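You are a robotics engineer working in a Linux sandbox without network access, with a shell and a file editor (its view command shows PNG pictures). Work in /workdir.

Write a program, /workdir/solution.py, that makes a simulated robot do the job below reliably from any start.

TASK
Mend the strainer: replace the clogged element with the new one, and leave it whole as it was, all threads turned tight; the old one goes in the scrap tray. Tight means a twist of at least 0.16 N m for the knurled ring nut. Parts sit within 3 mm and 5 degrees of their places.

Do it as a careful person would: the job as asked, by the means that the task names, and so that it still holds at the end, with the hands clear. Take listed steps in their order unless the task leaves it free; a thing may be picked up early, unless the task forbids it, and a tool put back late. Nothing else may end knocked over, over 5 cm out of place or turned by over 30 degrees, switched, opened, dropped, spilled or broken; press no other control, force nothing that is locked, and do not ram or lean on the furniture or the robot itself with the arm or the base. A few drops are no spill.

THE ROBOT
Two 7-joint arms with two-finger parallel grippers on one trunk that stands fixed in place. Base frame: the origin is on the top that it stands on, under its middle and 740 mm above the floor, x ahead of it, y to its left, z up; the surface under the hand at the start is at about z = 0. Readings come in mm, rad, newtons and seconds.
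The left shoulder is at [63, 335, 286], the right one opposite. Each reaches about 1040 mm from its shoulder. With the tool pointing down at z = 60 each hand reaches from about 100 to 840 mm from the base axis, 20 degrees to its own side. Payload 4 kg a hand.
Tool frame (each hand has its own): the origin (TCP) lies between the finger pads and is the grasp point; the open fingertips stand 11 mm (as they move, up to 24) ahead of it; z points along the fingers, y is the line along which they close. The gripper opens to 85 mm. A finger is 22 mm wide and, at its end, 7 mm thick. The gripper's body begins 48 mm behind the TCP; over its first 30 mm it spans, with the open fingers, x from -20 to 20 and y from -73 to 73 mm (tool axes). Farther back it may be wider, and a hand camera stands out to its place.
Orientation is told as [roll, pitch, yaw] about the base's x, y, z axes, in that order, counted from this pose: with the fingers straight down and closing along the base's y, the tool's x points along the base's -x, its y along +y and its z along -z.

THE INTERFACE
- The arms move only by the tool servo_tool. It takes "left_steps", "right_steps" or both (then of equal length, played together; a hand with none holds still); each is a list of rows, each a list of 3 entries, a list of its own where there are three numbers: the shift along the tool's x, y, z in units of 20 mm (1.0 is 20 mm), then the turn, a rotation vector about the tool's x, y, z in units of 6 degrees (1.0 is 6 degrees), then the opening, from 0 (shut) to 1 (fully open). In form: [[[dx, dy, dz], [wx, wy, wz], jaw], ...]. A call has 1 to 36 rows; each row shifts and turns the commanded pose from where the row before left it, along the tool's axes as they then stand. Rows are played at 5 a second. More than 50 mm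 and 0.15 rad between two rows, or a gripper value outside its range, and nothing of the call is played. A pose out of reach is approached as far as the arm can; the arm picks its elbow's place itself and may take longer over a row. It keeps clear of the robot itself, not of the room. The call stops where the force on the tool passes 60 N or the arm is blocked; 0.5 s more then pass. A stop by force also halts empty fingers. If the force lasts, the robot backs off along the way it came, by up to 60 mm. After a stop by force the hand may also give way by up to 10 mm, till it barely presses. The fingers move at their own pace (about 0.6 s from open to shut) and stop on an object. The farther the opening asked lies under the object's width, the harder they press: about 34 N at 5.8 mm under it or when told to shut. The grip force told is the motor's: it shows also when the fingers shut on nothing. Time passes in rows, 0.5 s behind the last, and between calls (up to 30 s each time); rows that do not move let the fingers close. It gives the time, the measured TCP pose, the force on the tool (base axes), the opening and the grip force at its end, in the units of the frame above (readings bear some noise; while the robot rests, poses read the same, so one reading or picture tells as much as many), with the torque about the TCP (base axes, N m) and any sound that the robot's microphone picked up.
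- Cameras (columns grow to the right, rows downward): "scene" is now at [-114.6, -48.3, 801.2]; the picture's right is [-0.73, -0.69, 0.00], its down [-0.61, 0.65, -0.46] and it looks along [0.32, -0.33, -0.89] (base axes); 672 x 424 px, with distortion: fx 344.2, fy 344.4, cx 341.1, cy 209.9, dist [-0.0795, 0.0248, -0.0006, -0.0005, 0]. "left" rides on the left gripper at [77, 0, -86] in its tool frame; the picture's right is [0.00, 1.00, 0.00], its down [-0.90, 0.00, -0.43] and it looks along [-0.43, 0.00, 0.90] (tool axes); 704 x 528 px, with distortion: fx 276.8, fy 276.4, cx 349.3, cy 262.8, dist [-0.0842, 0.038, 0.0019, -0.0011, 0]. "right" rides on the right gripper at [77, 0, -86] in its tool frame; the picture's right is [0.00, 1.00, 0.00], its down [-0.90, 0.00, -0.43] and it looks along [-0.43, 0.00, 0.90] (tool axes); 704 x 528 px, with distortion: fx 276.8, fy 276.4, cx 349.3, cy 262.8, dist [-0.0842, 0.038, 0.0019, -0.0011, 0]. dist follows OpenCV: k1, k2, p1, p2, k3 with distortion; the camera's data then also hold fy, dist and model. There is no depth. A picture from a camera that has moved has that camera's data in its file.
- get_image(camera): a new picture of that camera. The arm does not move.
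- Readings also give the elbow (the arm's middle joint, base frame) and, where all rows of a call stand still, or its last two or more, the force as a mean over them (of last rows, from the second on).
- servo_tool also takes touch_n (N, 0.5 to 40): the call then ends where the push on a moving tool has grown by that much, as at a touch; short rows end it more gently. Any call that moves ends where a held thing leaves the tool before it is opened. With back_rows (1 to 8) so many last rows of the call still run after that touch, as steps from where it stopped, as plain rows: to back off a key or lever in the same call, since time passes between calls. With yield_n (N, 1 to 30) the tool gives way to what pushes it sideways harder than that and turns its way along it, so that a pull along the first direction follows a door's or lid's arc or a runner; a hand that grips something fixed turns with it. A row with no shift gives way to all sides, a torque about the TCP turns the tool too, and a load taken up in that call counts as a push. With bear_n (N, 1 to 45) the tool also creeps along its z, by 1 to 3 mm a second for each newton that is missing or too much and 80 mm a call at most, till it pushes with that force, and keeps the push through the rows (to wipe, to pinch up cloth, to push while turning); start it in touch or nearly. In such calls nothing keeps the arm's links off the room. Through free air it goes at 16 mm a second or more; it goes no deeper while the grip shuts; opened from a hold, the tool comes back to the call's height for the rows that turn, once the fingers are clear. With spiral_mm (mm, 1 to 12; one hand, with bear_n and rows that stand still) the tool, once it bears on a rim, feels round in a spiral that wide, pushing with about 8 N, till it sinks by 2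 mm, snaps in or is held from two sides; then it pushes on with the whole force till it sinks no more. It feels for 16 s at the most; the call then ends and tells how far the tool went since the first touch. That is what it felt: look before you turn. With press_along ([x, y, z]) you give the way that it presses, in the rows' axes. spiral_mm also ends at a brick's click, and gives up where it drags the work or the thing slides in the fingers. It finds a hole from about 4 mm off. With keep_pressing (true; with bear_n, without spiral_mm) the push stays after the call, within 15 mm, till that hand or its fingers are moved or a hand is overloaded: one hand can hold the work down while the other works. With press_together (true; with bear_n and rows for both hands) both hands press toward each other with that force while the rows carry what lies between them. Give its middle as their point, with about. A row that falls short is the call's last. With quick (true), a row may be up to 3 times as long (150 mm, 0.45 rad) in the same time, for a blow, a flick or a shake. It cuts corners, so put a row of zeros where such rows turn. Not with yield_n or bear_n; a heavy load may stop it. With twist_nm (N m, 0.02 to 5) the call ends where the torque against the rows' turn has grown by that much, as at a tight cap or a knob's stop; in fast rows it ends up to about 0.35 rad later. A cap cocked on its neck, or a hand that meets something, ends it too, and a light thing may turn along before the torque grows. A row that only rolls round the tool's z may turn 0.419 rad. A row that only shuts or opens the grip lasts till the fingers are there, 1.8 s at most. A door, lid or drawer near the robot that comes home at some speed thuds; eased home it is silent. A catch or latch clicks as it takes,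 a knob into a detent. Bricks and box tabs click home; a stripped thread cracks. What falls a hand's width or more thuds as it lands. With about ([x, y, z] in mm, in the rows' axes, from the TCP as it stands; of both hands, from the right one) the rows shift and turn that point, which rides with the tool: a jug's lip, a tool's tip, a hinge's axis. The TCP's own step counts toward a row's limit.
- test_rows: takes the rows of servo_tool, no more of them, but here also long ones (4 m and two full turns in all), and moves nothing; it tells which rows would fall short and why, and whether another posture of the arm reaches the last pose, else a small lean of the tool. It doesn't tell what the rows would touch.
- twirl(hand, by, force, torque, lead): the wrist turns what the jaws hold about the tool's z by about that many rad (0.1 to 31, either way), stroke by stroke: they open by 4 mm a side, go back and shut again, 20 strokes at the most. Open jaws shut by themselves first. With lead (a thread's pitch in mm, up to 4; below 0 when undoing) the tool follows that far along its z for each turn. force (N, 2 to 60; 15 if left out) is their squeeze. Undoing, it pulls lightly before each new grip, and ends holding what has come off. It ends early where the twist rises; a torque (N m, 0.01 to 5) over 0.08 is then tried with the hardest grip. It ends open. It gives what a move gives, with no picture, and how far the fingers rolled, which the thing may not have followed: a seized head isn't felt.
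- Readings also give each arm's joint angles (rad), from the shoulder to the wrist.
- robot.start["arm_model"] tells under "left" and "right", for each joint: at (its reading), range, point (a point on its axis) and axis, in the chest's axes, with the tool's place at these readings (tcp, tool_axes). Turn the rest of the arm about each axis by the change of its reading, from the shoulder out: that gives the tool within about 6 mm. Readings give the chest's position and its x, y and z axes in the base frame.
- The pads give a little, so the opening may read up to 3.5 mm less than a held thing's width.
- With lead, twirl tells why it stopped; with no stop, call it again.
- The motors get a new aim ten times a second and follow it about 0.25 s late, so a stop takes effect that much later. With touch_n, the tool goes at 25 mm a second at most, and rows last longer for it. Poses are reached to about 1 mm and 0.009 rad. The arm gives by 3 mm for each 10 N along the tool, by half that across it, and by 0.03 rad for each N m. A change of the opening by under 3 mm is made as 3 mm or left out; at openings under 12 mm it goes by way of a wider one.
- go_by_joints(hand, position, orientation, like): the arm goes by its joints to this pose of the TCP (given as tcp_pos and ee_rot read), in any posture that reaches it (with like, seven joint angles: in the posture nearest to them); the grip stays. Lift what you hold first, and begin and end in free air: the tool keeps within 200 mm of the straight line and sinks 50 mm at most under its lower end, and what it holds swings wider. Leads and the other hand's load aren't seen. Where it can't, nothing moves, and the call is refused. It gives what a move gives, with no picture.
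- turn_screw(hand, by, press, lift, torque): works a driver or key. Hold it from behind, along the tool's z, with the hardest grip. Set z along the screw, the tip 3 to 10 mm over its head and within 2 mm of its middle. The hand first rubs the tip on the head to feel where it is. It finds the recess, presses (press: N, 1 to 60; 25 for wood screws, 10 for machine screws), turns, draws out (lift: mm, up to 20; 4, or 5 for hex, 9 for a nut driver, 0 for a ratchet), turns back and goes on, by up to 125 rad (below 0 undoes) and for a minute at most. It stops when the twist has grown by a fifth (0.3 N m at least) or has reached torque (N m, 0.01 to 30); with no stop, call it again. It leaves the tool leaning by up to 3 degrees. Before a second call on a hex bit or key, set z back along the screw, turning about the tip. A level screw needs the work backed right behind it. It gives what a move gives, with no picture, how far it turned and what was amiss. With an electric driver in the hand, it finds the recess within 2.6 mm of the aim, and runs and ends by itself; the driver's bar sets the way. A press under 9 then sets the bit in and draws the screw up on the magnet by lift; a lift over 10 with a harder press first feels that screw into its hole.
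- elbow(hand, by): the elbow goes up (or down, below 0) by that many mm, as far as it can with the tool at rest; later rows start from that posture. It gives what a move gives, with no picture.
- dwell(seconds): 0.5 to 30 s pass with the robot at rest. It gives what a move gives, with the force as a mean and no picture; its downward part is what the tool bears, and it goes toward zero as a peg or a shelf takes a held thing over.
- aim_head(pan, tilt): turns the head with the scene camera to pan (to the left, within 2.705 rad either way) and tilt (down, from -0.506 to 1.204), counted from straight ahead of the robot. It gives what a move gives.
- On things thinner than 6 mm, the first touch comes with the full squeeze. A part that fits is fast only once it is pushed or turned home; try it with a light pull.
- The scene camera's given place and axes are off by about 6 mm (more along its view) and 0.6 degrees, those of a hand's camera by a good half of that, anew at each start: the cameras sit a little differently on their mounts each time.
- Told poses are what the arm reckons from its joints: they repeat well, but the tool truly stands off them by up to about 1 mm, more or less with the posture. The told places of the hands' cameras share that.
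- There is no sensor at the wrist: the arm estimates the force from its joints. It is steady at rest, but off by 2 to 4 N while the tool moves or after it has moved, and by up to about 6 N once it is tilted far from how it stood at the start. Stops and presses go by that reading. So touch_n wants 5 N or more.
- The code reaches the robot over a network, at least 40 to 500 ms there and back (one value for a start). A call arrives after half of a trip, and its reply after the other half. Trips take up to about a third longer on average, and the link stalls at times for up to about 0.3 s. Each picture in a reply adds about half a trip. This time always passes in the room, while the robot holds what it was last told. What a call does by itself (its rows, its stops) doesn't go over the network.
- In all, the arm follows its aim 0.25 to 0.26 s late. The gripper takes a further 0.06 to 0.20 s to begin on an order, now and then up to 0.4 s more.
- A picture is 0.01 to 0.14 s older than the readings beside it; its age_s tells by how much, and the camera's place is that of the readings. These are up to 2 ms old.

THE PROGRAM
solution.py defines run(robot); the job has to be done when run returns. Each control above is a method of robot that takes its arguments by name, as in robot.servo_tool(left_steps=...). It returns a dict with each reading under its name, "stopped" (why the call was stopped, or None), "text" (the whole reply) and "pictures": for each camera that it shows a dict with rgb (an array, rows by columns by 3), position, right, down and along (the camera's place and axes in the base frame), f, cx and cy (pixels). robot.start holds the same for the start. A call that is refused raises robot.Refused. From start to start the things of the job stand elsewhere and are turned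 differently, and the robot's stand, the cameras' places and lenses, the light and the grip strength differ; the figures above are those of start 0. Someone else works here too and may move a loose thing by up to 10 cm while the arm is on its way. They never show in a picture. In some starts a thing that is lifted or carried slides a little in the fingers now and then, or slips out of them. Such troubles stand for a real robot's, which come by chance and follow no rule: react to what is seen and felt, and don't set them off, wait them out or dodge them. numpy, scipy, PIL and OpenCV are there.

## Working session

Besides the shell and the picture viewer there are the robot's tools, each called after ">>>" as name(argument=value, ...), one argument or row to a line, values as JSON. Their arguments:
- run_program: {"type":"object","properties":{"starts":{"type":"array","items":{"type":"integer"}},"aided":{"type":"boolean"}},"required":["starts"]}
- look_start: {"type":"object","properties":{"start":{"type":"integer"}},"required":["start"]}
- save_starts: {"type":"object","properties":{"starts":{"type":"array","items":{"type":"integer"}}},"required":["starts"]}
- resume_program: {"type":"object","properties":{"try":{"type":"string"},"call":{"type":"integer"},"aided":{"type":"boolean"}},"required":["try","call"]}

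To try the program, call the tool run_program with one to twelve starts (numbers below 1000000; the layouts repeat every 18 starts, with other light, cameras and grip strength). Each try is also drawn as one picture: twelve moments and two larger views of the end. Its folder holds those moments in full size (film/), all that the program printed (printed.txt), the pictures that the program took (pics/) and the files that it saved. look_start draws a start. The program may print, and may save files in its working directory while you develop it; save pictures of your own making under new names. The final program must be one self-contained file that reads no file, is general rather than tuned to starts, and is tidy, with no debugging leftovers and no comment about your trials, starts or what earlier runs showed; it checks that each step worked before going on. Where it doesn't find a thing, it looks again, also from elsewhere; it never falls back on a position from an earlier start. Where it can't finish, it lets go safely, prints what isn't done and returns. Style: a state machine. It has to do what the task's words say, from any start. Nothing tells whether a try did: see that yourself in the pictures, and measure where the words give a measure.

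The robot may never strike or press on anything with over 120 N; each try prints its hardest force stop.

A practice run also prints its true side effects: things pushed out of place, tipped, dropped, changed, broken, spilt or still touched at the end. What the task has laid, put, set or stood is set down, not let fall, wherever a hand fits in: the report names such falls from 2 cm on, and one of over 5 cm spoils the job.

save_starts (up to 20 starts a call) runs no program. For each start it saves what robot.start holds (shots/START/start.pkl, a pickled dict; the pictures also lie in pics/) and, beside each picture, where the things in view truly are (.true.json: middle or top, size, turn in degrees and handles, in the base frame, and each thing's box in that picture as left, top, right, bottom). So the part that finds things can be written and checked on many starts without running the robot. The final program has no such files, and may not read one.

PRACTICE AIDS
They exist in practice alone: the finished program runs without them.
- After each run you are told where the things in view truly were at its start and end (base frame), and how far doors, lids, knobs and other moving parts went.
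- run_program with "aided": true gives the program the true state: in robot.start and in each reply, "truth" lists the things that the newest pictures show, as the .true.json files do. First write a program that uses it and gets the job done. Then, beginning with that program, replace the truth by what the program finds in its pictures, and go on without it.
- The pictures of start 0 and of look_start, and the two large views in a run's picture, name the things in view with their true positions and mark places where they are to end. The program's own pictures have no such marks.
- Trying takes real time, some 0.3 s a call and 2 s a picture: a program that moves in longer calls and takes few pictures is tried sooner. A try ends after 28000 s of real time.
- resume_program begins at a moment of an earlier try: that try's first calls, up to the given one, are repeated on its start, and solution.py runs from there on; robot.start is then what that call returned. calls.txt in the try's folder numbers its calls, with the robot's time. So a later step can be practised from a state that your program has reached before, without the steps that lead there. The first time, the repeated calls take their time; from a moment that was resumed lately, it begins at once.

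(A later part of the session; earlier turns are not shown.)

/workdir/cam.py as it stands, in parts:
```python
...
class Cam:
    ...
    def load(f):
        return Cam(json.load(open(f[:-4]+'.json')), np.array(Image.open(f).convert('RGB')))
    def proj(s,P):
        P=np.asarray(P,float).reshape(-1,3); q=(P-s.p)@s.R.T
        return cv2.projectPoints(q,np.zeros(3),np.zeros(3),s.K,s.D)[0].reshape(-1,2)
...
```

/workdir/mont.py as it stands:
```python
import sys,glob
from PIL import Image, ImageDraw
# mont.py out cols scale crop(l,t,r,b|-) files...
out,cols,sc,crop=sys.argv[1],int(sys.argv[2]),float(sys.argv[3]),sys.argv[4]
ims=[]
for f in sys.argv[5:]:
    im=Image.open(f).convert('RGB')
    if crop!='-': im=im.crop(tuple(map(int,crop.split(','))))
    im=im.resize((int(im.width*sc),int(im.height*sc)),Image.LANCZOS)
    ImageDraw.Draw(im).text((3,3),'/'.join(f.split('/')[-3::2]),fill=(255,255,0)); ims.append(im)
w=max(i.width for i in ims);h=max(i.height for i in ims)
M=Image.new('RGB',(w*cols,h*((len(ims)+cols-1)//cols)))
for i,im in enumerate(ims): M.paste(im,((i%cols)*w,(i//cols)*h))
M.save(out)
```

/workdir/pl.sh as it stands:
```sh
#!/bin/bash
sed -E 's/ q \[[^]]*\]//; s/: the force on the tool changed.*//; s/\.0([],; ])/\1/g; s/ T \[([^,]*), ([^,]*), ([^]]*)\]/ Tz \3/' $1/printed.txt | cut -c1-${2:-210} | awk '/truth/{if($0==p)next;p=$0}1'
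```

View /workdir/my/a.png

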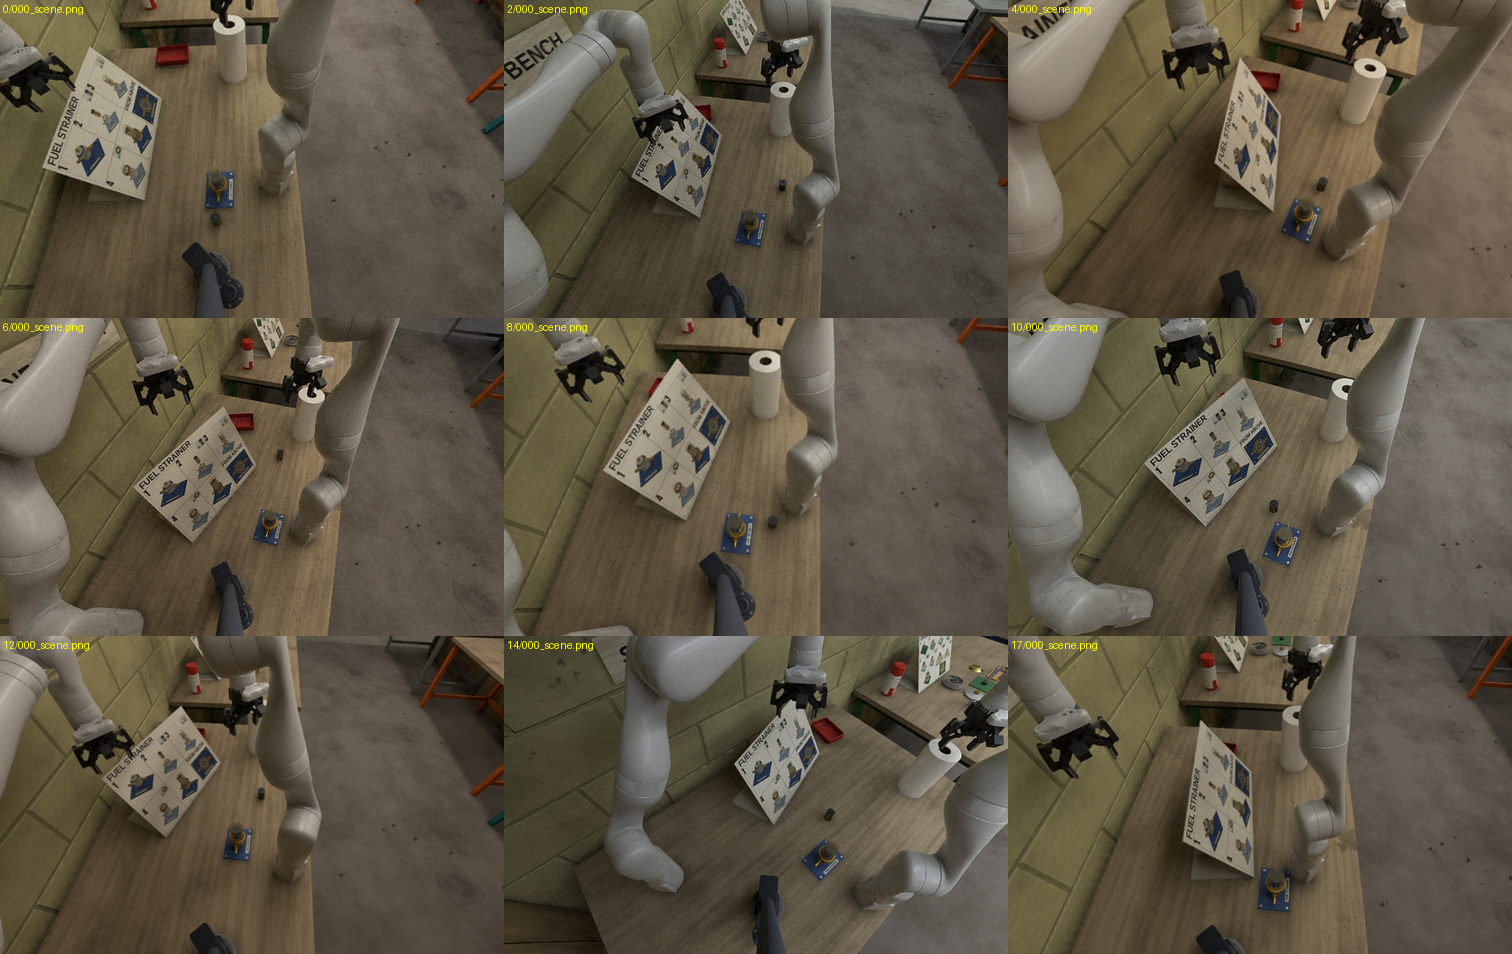

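```bash
cd /workdir; cat > lay.py <<'EOF'
import json,pickle,glob,numpy as np
for s in range(18):
    st=pickle.load(open(f'shots/{s}/start.pkl','rb'))
    T={}
    for f in glob.glob(f'shots/{s}/pics/*.true.json'):
        d=json.load(open(f))
        for t in (d if isinstance(d,list) else d['things']): T[t['name']]=t
    def c(n):
        if n not in T: return '-'
        t=T[n]; p=t.get('centre') or t.get('top') or t.get('middle')
        return f"({p[0]:.0f},{p[1]:.0f})y{t.get('yaw',0):.0f}"
    print(s,'str',c('knurled ring nut'),'new',c('new element'),'tray',c('scrap'),'leaf',c('strainer leaflet'),'roll',c('shop paper roll'),'L',np.round(st['left_tcp_pos']),'R',np.round(st['right_tcp_pos']),np.round(st['left_ee_rot'],1),np.round(st['right_ee_rot'],1),st['head pan, tilt'])
print(json.dumps(T['new element'] if 'new element' in T else T,indent=0)[:600]); print(T['strainer leaflet']); print(st.keys()); print(st['arm_model']['left'])
EOF
python lay.py
```

```text
0 str (168,-185)y-45 new (99,-108)y-149 tray (771,-465)y50 leaf (536,-70)y-45 roll (508,-581)y49 L [543. -10. 315.] R [ 358. -486.  385.] [0. 0. 0.] [ 0. -0.  0.] [-0.815, 1.093]
1 str (168,-185)y-45 new (205,-72)y-112 tray (839,-250)y48 leaf (491,-143)y-50 roll (508,-581)y49 L [457. -52. 406.] R [ 423. -462.  332.] [-0. -0. -0.] [-0.  0.  0.] [-0.469, 0.988]
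2 str (168,-185)y-45 new (235,-380)y130 tray - leaf (531,-111)y-40 roll (508,-581)y49 L [452. -82. 316.] R [ 457. -512.  340.] [0. 0. 0.] [-0. -0.  0.] [-0.602, 0.913]
3 str (204,-221)y-45 new (323,-349)y-159 tray (869,-346)y57 leaf (492,-201)y-25 roll (543,-616)y49 L [457. -47. 406.] R [ 388. -443.  312.] [0. 0. 0.] [ 0. -0.  0.] [-0.332, 0.929]
4 str (168,-256)y-45 new (249,-366)y-73 tray (806,-374)y60 leaf (456,-190)y-26 roll (508,-652)y49 L [454. -74. 382.] R [ 388. -492.  397.] [0. 0. 0.] [0. 0. 0.] [-0.358, 0.958]
5 str (168,-185)y-45 new (262,-330)y-68 tray - leaf (460,-83)y-62 roll (508,-581)y49 L [544.  -0. 322.] R [ 465. -523.  324.] [0. 0. 0.] [0. 0. 0.] [-0.269, 0.97]
6 str (133,-221)y-45 new (393,-430)y164 tray (678,-371)y65 leaf (396,-86)y-63 roll (473,-616)y49 L [455. -67. 404.] R [ 398. -485.  319.] [-0.  0.  0.] [ 0. -0.  0.] [-0.508, 0.981]
7 str (168,-185)y-45 new (349,-245)y20 tray (820,-388)y51 leaf (545,-184)y-40 roll (508,-581)y49 L [459. -24. 363.] R [ 423. -568.  371.] [-0. -0.  0.] [-0.  0.  0.] [-0.291, 0.97]
8 str (98,-115)y-45 new (49,-216)y-174 tray - leaf (433,-131)y-56 roll (437,-510)y49 L [542. -40. 325.] R [ 436. -519.  346.] [0. 0. 0.] [-0. -0.  0.] [-0.695, 1.091]
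9 str (168,-256)y-45 new (311,-409)y-66 tray (845,-404)y69 leaf (480,-285)y-38 roll (508,-652)y49 L [457. -48. 382.] R [ 408. -575.  316.] [-0. -0.  0.] [ 0.  0. -0.] [-0.637, 0.792]
10 str (62,-150)y-45 new (184,-173)y-89 tray (708,-215)y59 leaf (404,-68)y-60 roll (402,-546)y49 L [455. -62. 397.] R [ 434. -487.  369.] [0. 0. 0.] [0. 0. 0.] [-0.4, 1.054]
11 str (98,-185)y-45 new (229,-333)y158 tray (704,-241)y59 leaf (410,-82)y-39 roll (437,-581)y49 L [542. -40. 324.] R [ 394. -586.  385.] [0. 0. 0.] [0. 0. 0.] [-0.62, 0.958]
12 str (239,-256)y-45 new (344,-457)y-73 tray (860,-430)y47 leaf (607,-212)y-64 roll (578,-652)y49 L [540. -56. 315.] R [ 433. -454.  306.] [0. 0. 0.] [-0.  0.  0.] [-0.698, 0.915]
13 str (168,-185)y-45 new (272,-135)y-5 tray (817,-362)y82 leaf (527,-113)y-60 roll (508,-581)y49 L [458. -39. 406.] R [ 416. -469.  400.] [0. 0. 0.] [-0. -0.  0.] [-0.408, 0.953]
14 str (168,-185)y-45 new (332,-212)y-28 tray (801,-239)y35 leaf (513,-16)y-27 roll (508,-581)y49 L [458. -43. 374.] R [ 459. -555.  299.] [0. 0. 0.] [0. 0. 0.] [0.087, 1.014]
15 str (168,-185)y-45 new (290,-135)y57 tray - leaf (496,-26)y-49 roll (508,-581)y49 L [459. -25. 379.] R [ 390. -454.  329.] [-0. -0.  0.] [-0.  0.  0.] [-0.328, 0.972]
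16 str (204,-221)y-45 new (142,-301)y96 tray (803,-394)y59 leaf (541,-218)y-49 roll (543,-616)y49 L [460.  -5. 384.] R [ 353. -463.  342.] [-0.  0.  0.] [0. 0. 0.] [-0.597, 0.904]
17 str (62,-221)y-45 new - tray (628,-405)y37 leaf (354,-245)y-37 roll (402,-617)y49 L [460.  -7. 371.] R [ 414. -626.  310.] [0. 0. 0.] [0. 0. 0.] [-0.702, 0.942]
{
"clear strainer dome": {
"name": "clear strainer dome",
"centre": [
62.0,
-221.0,
89.0
],
"size": [
49.0,
49.0,
64.0
],
"yaw": -45.0,
"tilt": 0,
"foot_top_z": [
57.0,
121.0
]
},
"knurled ring nut": {
"name": "knurled ring nut",
"centre": [
62.0,
-221.0,
57.0
],
"size": [
58.0,
58.0,
15.0
],
"yaw": -45.0,
"tilt": 0,
"foot_top_z": [
49.0,
64.0
]
},
"clogged element": {
"name": "clogged element",
"centre": [
62.0,
-221.0,
90.0
],
"size": [
30.0,
30.0,
54.0
],
"yaw": -45.0,
"tilt": 0,
"foot_top_z": [
63.0,
117.0
]
},
"scrap": {
"name": "scrap",
"top": [
628.0,
-405.0,
4.0
],
"size": [
134.0,
94.
{'name': 'strainer leaflet', 'centre': [354.0, -245.0, 133.0], 'size': [420.0, 193.0, 265.0], 'yaw': -37.0, 'tilt': 0, 'foot_top_z': [0.0, 265.0], 'box': [-24, -27, 318, 344]}
dict_keys(['stopped', 'text', 'clock', 'left_tcp_pos', 'left_ee_rot', 'left_wrist_force', 'left_ft_torque', 'left_grip_width', 'left_grasp_force', 'left_joint angles', 'left_elbow', 'right_tcp_pos', 'right_ee_rot', 'right_wrist_force', 'right_ft_torque', 'right_grip_width', 'right_grasp_force', 'right_joint angles', 'right_elbow', 'chest position', 'chest axes', 'head pan, tilt', 'pictures', 'arm_model'])
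{'at': [0.71768, 0.51993, 0.04084, 0.95661, -0.02094, 1.66487, 2.45812], 'range': [[-3.05433, 3.05433], [-2.19911, 2.19911], [-3.05433, 3.05433], [0.03491, 2.53073], [-3.05433, 3.05433], [-2.04204, 2.04204], [-3.05433, 3.05433]], 'point': [[60.0, 330.0, -128.3], [63.5, 334.0, 0.0], [146.5, 270.1, 182.6], [221.2, 196.5, 365.1], [378.0, 60.4, 384.6], [459.6, -6.4, 394.6], [459.5, -6.6, 227.2]], 'axis': [[0.0, 0.0, -1.0], [0.6576, 0.7534, 0.0], [0.3743, -0.3267, 0.8679], [0.6303, 0.7761, 0.0203], [0.7716, -0.6291, 0.0944], [0.6319, 0.775, -0.0004], [0.0001, -0.0006, -1.0]], 'slides': [False, False, False, False, False, False, False], 'tcp': [459.5, -6.7, 85.1], 'tool_axes': [[-1.0, 0.0005, -0.0001], [0.0005, 1.0, -0.0006], [0.0001, -0.0006, -1.0]]}
```

```bash
cd /workdir; ls runs/002_start0/pics | grep png | tr '\n' ' '; echo; ls runs/006_start0/pics | grep png| tr '\n' ' '; echo; ls runs/007_start0/pics | grep png| tr '\n' ' '; echo;  ls runs/010_start17/pics | grep png| tr '\n' ' '; python mont.py my/a.png 3 0.72 - $(ls runs/002_start0/pics/*left.png | head -9)
```

```text
000_left.png 000_right.png 000_scene.png 003_left.png 006_left.png 008_left.png 011_left.png 015_left.png 016_scene.png 021_right.png 024_scene.png 
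208_left.png 210_left.png 213_left.png 216_left.png 219_left.png 223_left.png 225_left.png 231_left.png 233_left.png 236_left.png 239_left.png 241_left.png 250_left.png 252_left.png 254_left.png 259_left.png 262_left.png 264_left.png 266_left.png 268_left.png 270_left.png 
200_left.png 203_left.png 207_left.png 209_left.png 215_left.png 217_left.png 220_left.png 233_left.png 236_left.png 240_left.png 242_left.png 245_left.png 247_left.png 250_left.png 252_left.png 256_left.png 258_left.png 261_left.png 
000_left.png 000_right.png 000_scene.png 004_left.png 007_left.png 065_left.png 067_left.png 070_left.png 072_left.png 074_left.png 
```

View /workdir/my/a.png

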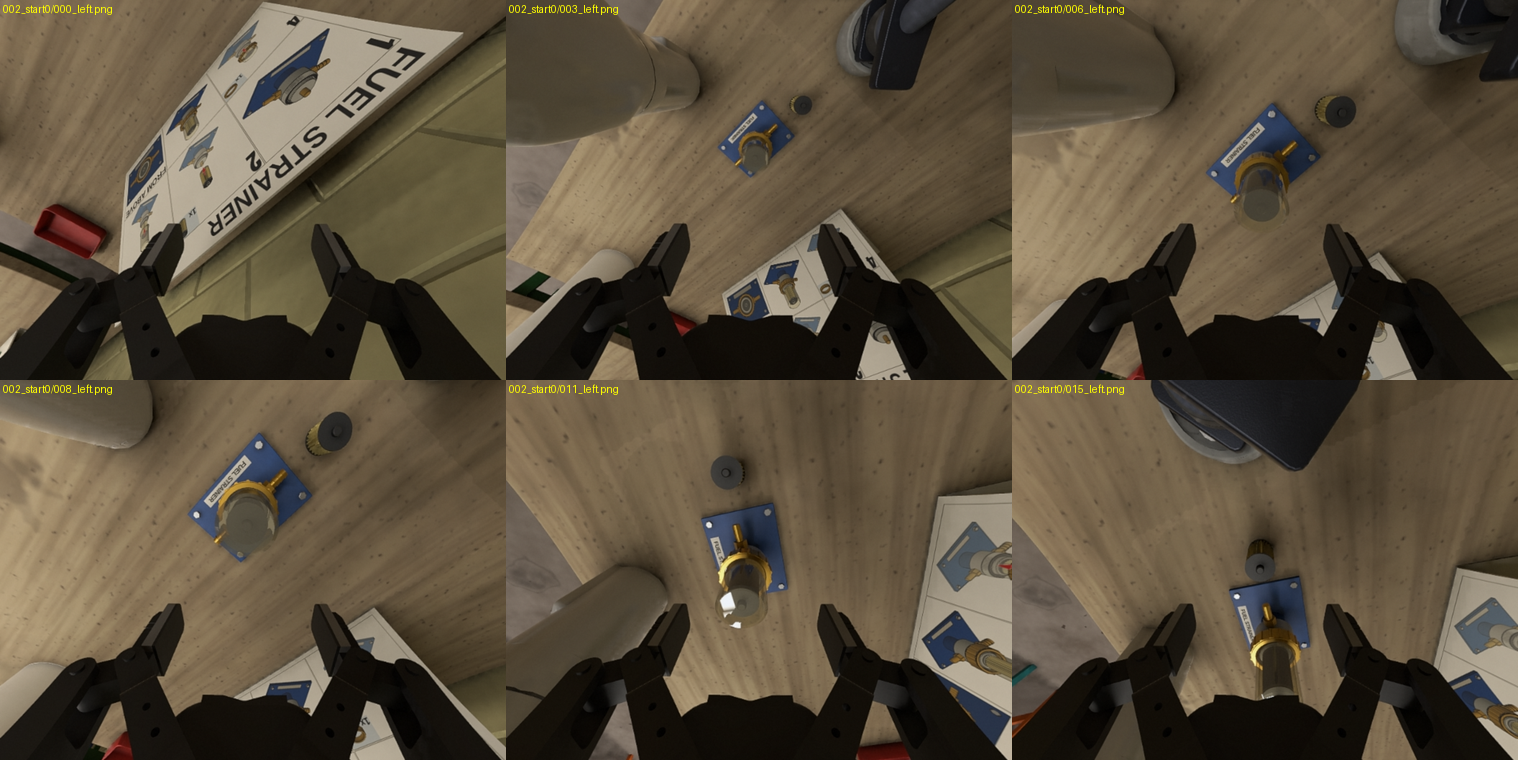

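```bash
cd /workdir; cat > t1.py <<'EOF'
from cam import *
import json
ims=[]
for s,camn in [(0,'scene'),(0,'left'),(0,'right'),(17,'scene'),(17,'left'),(17,'right')]:
    f=f'shots/{s}/pics/000_{camn}.png'; c=Cam.load(f)
    T={t['name']:t for t in (lambda d:d if isinstance(d,list) else d['things'])(json.load(open(f'shots/{s}/pics/000_scene.true.json')))}
    t=T['strainer leaflet']; a=np.radians(t['yaw']); u=np.array([np.cos(a),np.sin(a),0]); n=np.array([-np.sin(a),np.cos(a),0]); o=np.array(t['centre']); o[2]=0
    im=c.rgb.copy()
    def line(p,q,col):
        P=np.linspace(p,q,40); P=P[((P-c.p)@c.R[2])>60]
        if len(P)>1: cv2.polylines(im,[c.proj(P).round().astype(np.int32)],False,col,1)
    C=lambda i,j,k:o+u*210*i+n*96.5*j+[0,0,265*k]
    for i in(-1,1):
        line(C(i,-1,0),C(i,1,0),(255,0,0)); line(C(i,1,0),C(i,1,1),(255,0,0)); line(C(i,-1,0),C(i,1,1),(0,255,0))
    line(C(-1,-1,0),C(1,-1,0),(0,255,0)); line(C(-1,1,1),C(1,1,1),(0,255,0)); line(C(-1,1,0),C(1,1,0),(255,0,0))
    ims.append(cv2.resize(im,(660,460)))
Image.fromarray(np.vstack([np.hstack(ims[:3]),np.hstack(ims[3:])])).save('my/a.png')
EOF
python t1.py
```

```text
(no output)
```

View /workdir/my/a.png

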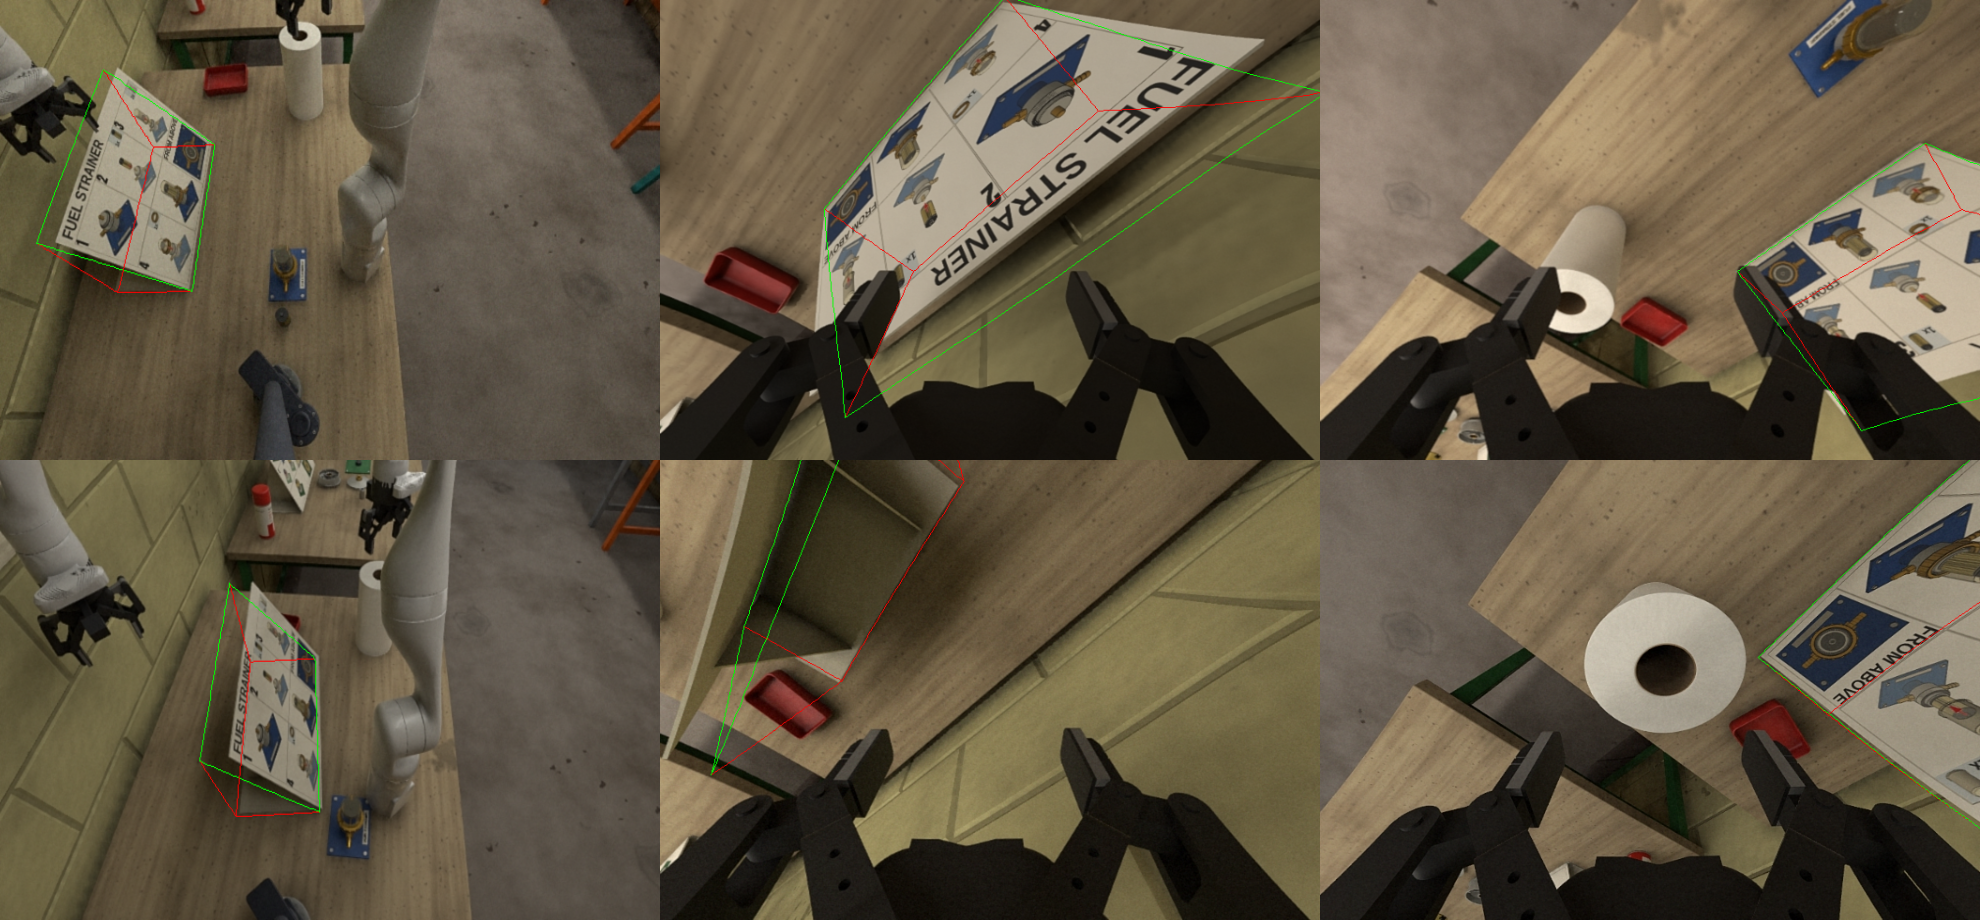

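```bash
cd /workdir; ls runs/007_start0/pics | head -8; cat runs/007_start0/pics/200_left.json; df -h . | tail -1; ./pl.sh runs/009_start0 190 | grep -E "roll|grip0|grip5" | tail -22
```

```text
200_left.json
200_left.png
203_left.json
203_left.png
207_left.json
207_left.png
209_left.json
209_left.png
{"position": [92.3, -186.0, 195.0], "right": [-0.0007, 1.0, 0.0073], "down": [0.9022, -0.0025, 0.4313], "along": [0.4313, 0.0069, -0.9021], "f": 276.8, "cx": 349.3, "cy": 262.8, "fy": 276.4, "dist": [-0.0842, 0.038, 0.0019, -0.0011, 0], "model": "radial", "age_s": 0.015}/dev/vda        252G  1.6G   80G   2% /
[477.6] roll-0.05 left [168.1, -185.1, 76.1] [-0.003, -0.006, 0.232] F [1.5, 1.4, 2.9] Tz 0.6 w 57.8 g 33.5  
[478.4] roll-0.05 left [167.2, -185.6, 76.3] [-0.001, -0.005, 0.185] F [-0.4, 0.2, 3.8] Tz 0.83 w 58.1 g 33.9  
[479.2] roll-0.05 left [167.3, -185.5, 76.3] [-0.002, -0.005, 0.131] F [0.8, -0.2, 3.6] Tz 0.77 w 58.1 g 33.4  
[480] roll-0.05 left [167, -185.4, 76.2] [-0.002, -0.005, 0.077] F [-0.4, 0.1, 3.8] Tz 0.67 w 58.1 g 33.7  
[480.8] roll-0.05 left [166.4, -185.4, 76.3] [-0.002, -0.004, 0.025] F [0.9, 0.4, 4.3] Tz 0.71 w 57.8 g 33.9  
[481.6] roll-0.05 left [166.4, -185.3, 76.3] [0, -0.002, -0.012] F [0, 0.8, 3.9] Tz 1.07 w 57.8 g 34.3  
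[482.4] roll-0.05 left [166.9, -185.3, 76.1] [-0.002, -0.007, -0.064] F [-0.7, 1.2, 4.4] Tz 0.94 w 58.1 g 33.7  
[483.2] roll-0.05 left [166.9, -185.2, 75.9] [-0.002, -0.007, -0.124] F [-1.8, 1.6, 2.5] Tz 0.81 w 58.1 g 33.8  
[484] roll-0.05 left [166.6, -185.1, 75.9] [0, -0.007, -0.182] F [0.6, -0.1, 1.5] Tz 0.29 w 58.1 g 33.1  
[484.8] roll-0.05 left [167.6, -185.2, 75.8] [0.002, -0.005, -0.236] F [0.1, 1.9, 1.2] Tz 0.25 w 57.8 g 34.1  
[485.6] roll-0.05 left [167.1, -185.1, 75.8] [0.002, -0.005, -0.267] F [-1.4, 2.4, 1.3] Tz 0.83 w 57.8 g 33.7  
[486.4] roll-0.05 left [167.2, -185.1, 75.8] [0.003, -0.007, -0.309] F [-0.8, 2, 1] Tz 1.05 w 57.8 g 34  
[487.2] roll-0.05 left [167.9, -185.3, 75.9] [0.004, -0.007, -0.36] F [1.3, 1.9, -0.2] Tz 0.98 w 58.1 g 33.5  
[488] roll-0.05 left [167.1, -184.7, 75.9] [0.005, -0.005, -0.419] F [0, 2.9, 4.9] Tz 0.81 w 58.1 g 33.6  
[488.8] roll-0.05 left [167.6, -185, 76] [0.007, -0.005, -0.47] F [-0.6, 3.8, 3] Tz 0.55 w 57.8 g 33.5  
[489.6] roll-0.05 left [167.4, -184.9, 76] [0.007, -0.005, -0.509] F [0.2, 4.2, 3.6] Tz 0.81 w 57.8 g 33.7  
[490.4] roll-0.05 left [167.4, -184.9, 76] [0.009, -0.005, -0.558] F [-0.3, 2.5, 3.3] Tz 1.02 w 57.8 g 34.5  
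[491.2] roll-0.05 left [167.4, -184.9, 76] [0.009, -0.004, -0.611] F [1, 3.5, 2.5] Tz 0.89 w 58.1 g 33.9  
[492] roll-0.05 left [167.2, -184.7, 75.9] [0.008, -0.012, -0.666] F [0.2, 4.3, 3.5] Tz 0.7 w 58.1 g 33.8  
[492.8] roll-0.05 left [167.7, -185, 76] [0.007, -0.005, -0.723] F [1.7, 2.8, 4.4] Tz 0.55 w 58.1 g 34  
[493.6] roll-0.05 left [167.8, -185.1, 76.1] [0.007, -0.007, -0.766] F [0.4, 2.6, 3.9] Tz 0.63 w 57.8 g 33.6  
[494.4] roll-0.05 left [168.6, -185.7, 76.1] [0.007, -0.009, -0.806] F [1.1, 0.9, 3.9] Tz 0.94 w 57.8 g 33.9  
```

```bash
cd /workdir; python mont.py my/a.png 4 0.68 - $(ls runs/006_start0/pics/*left.png | sed -n '1p;3p;5p;7p;9p;11p;13p;15p;17p;19p;20p;21p')
```

```text
(no output)
```

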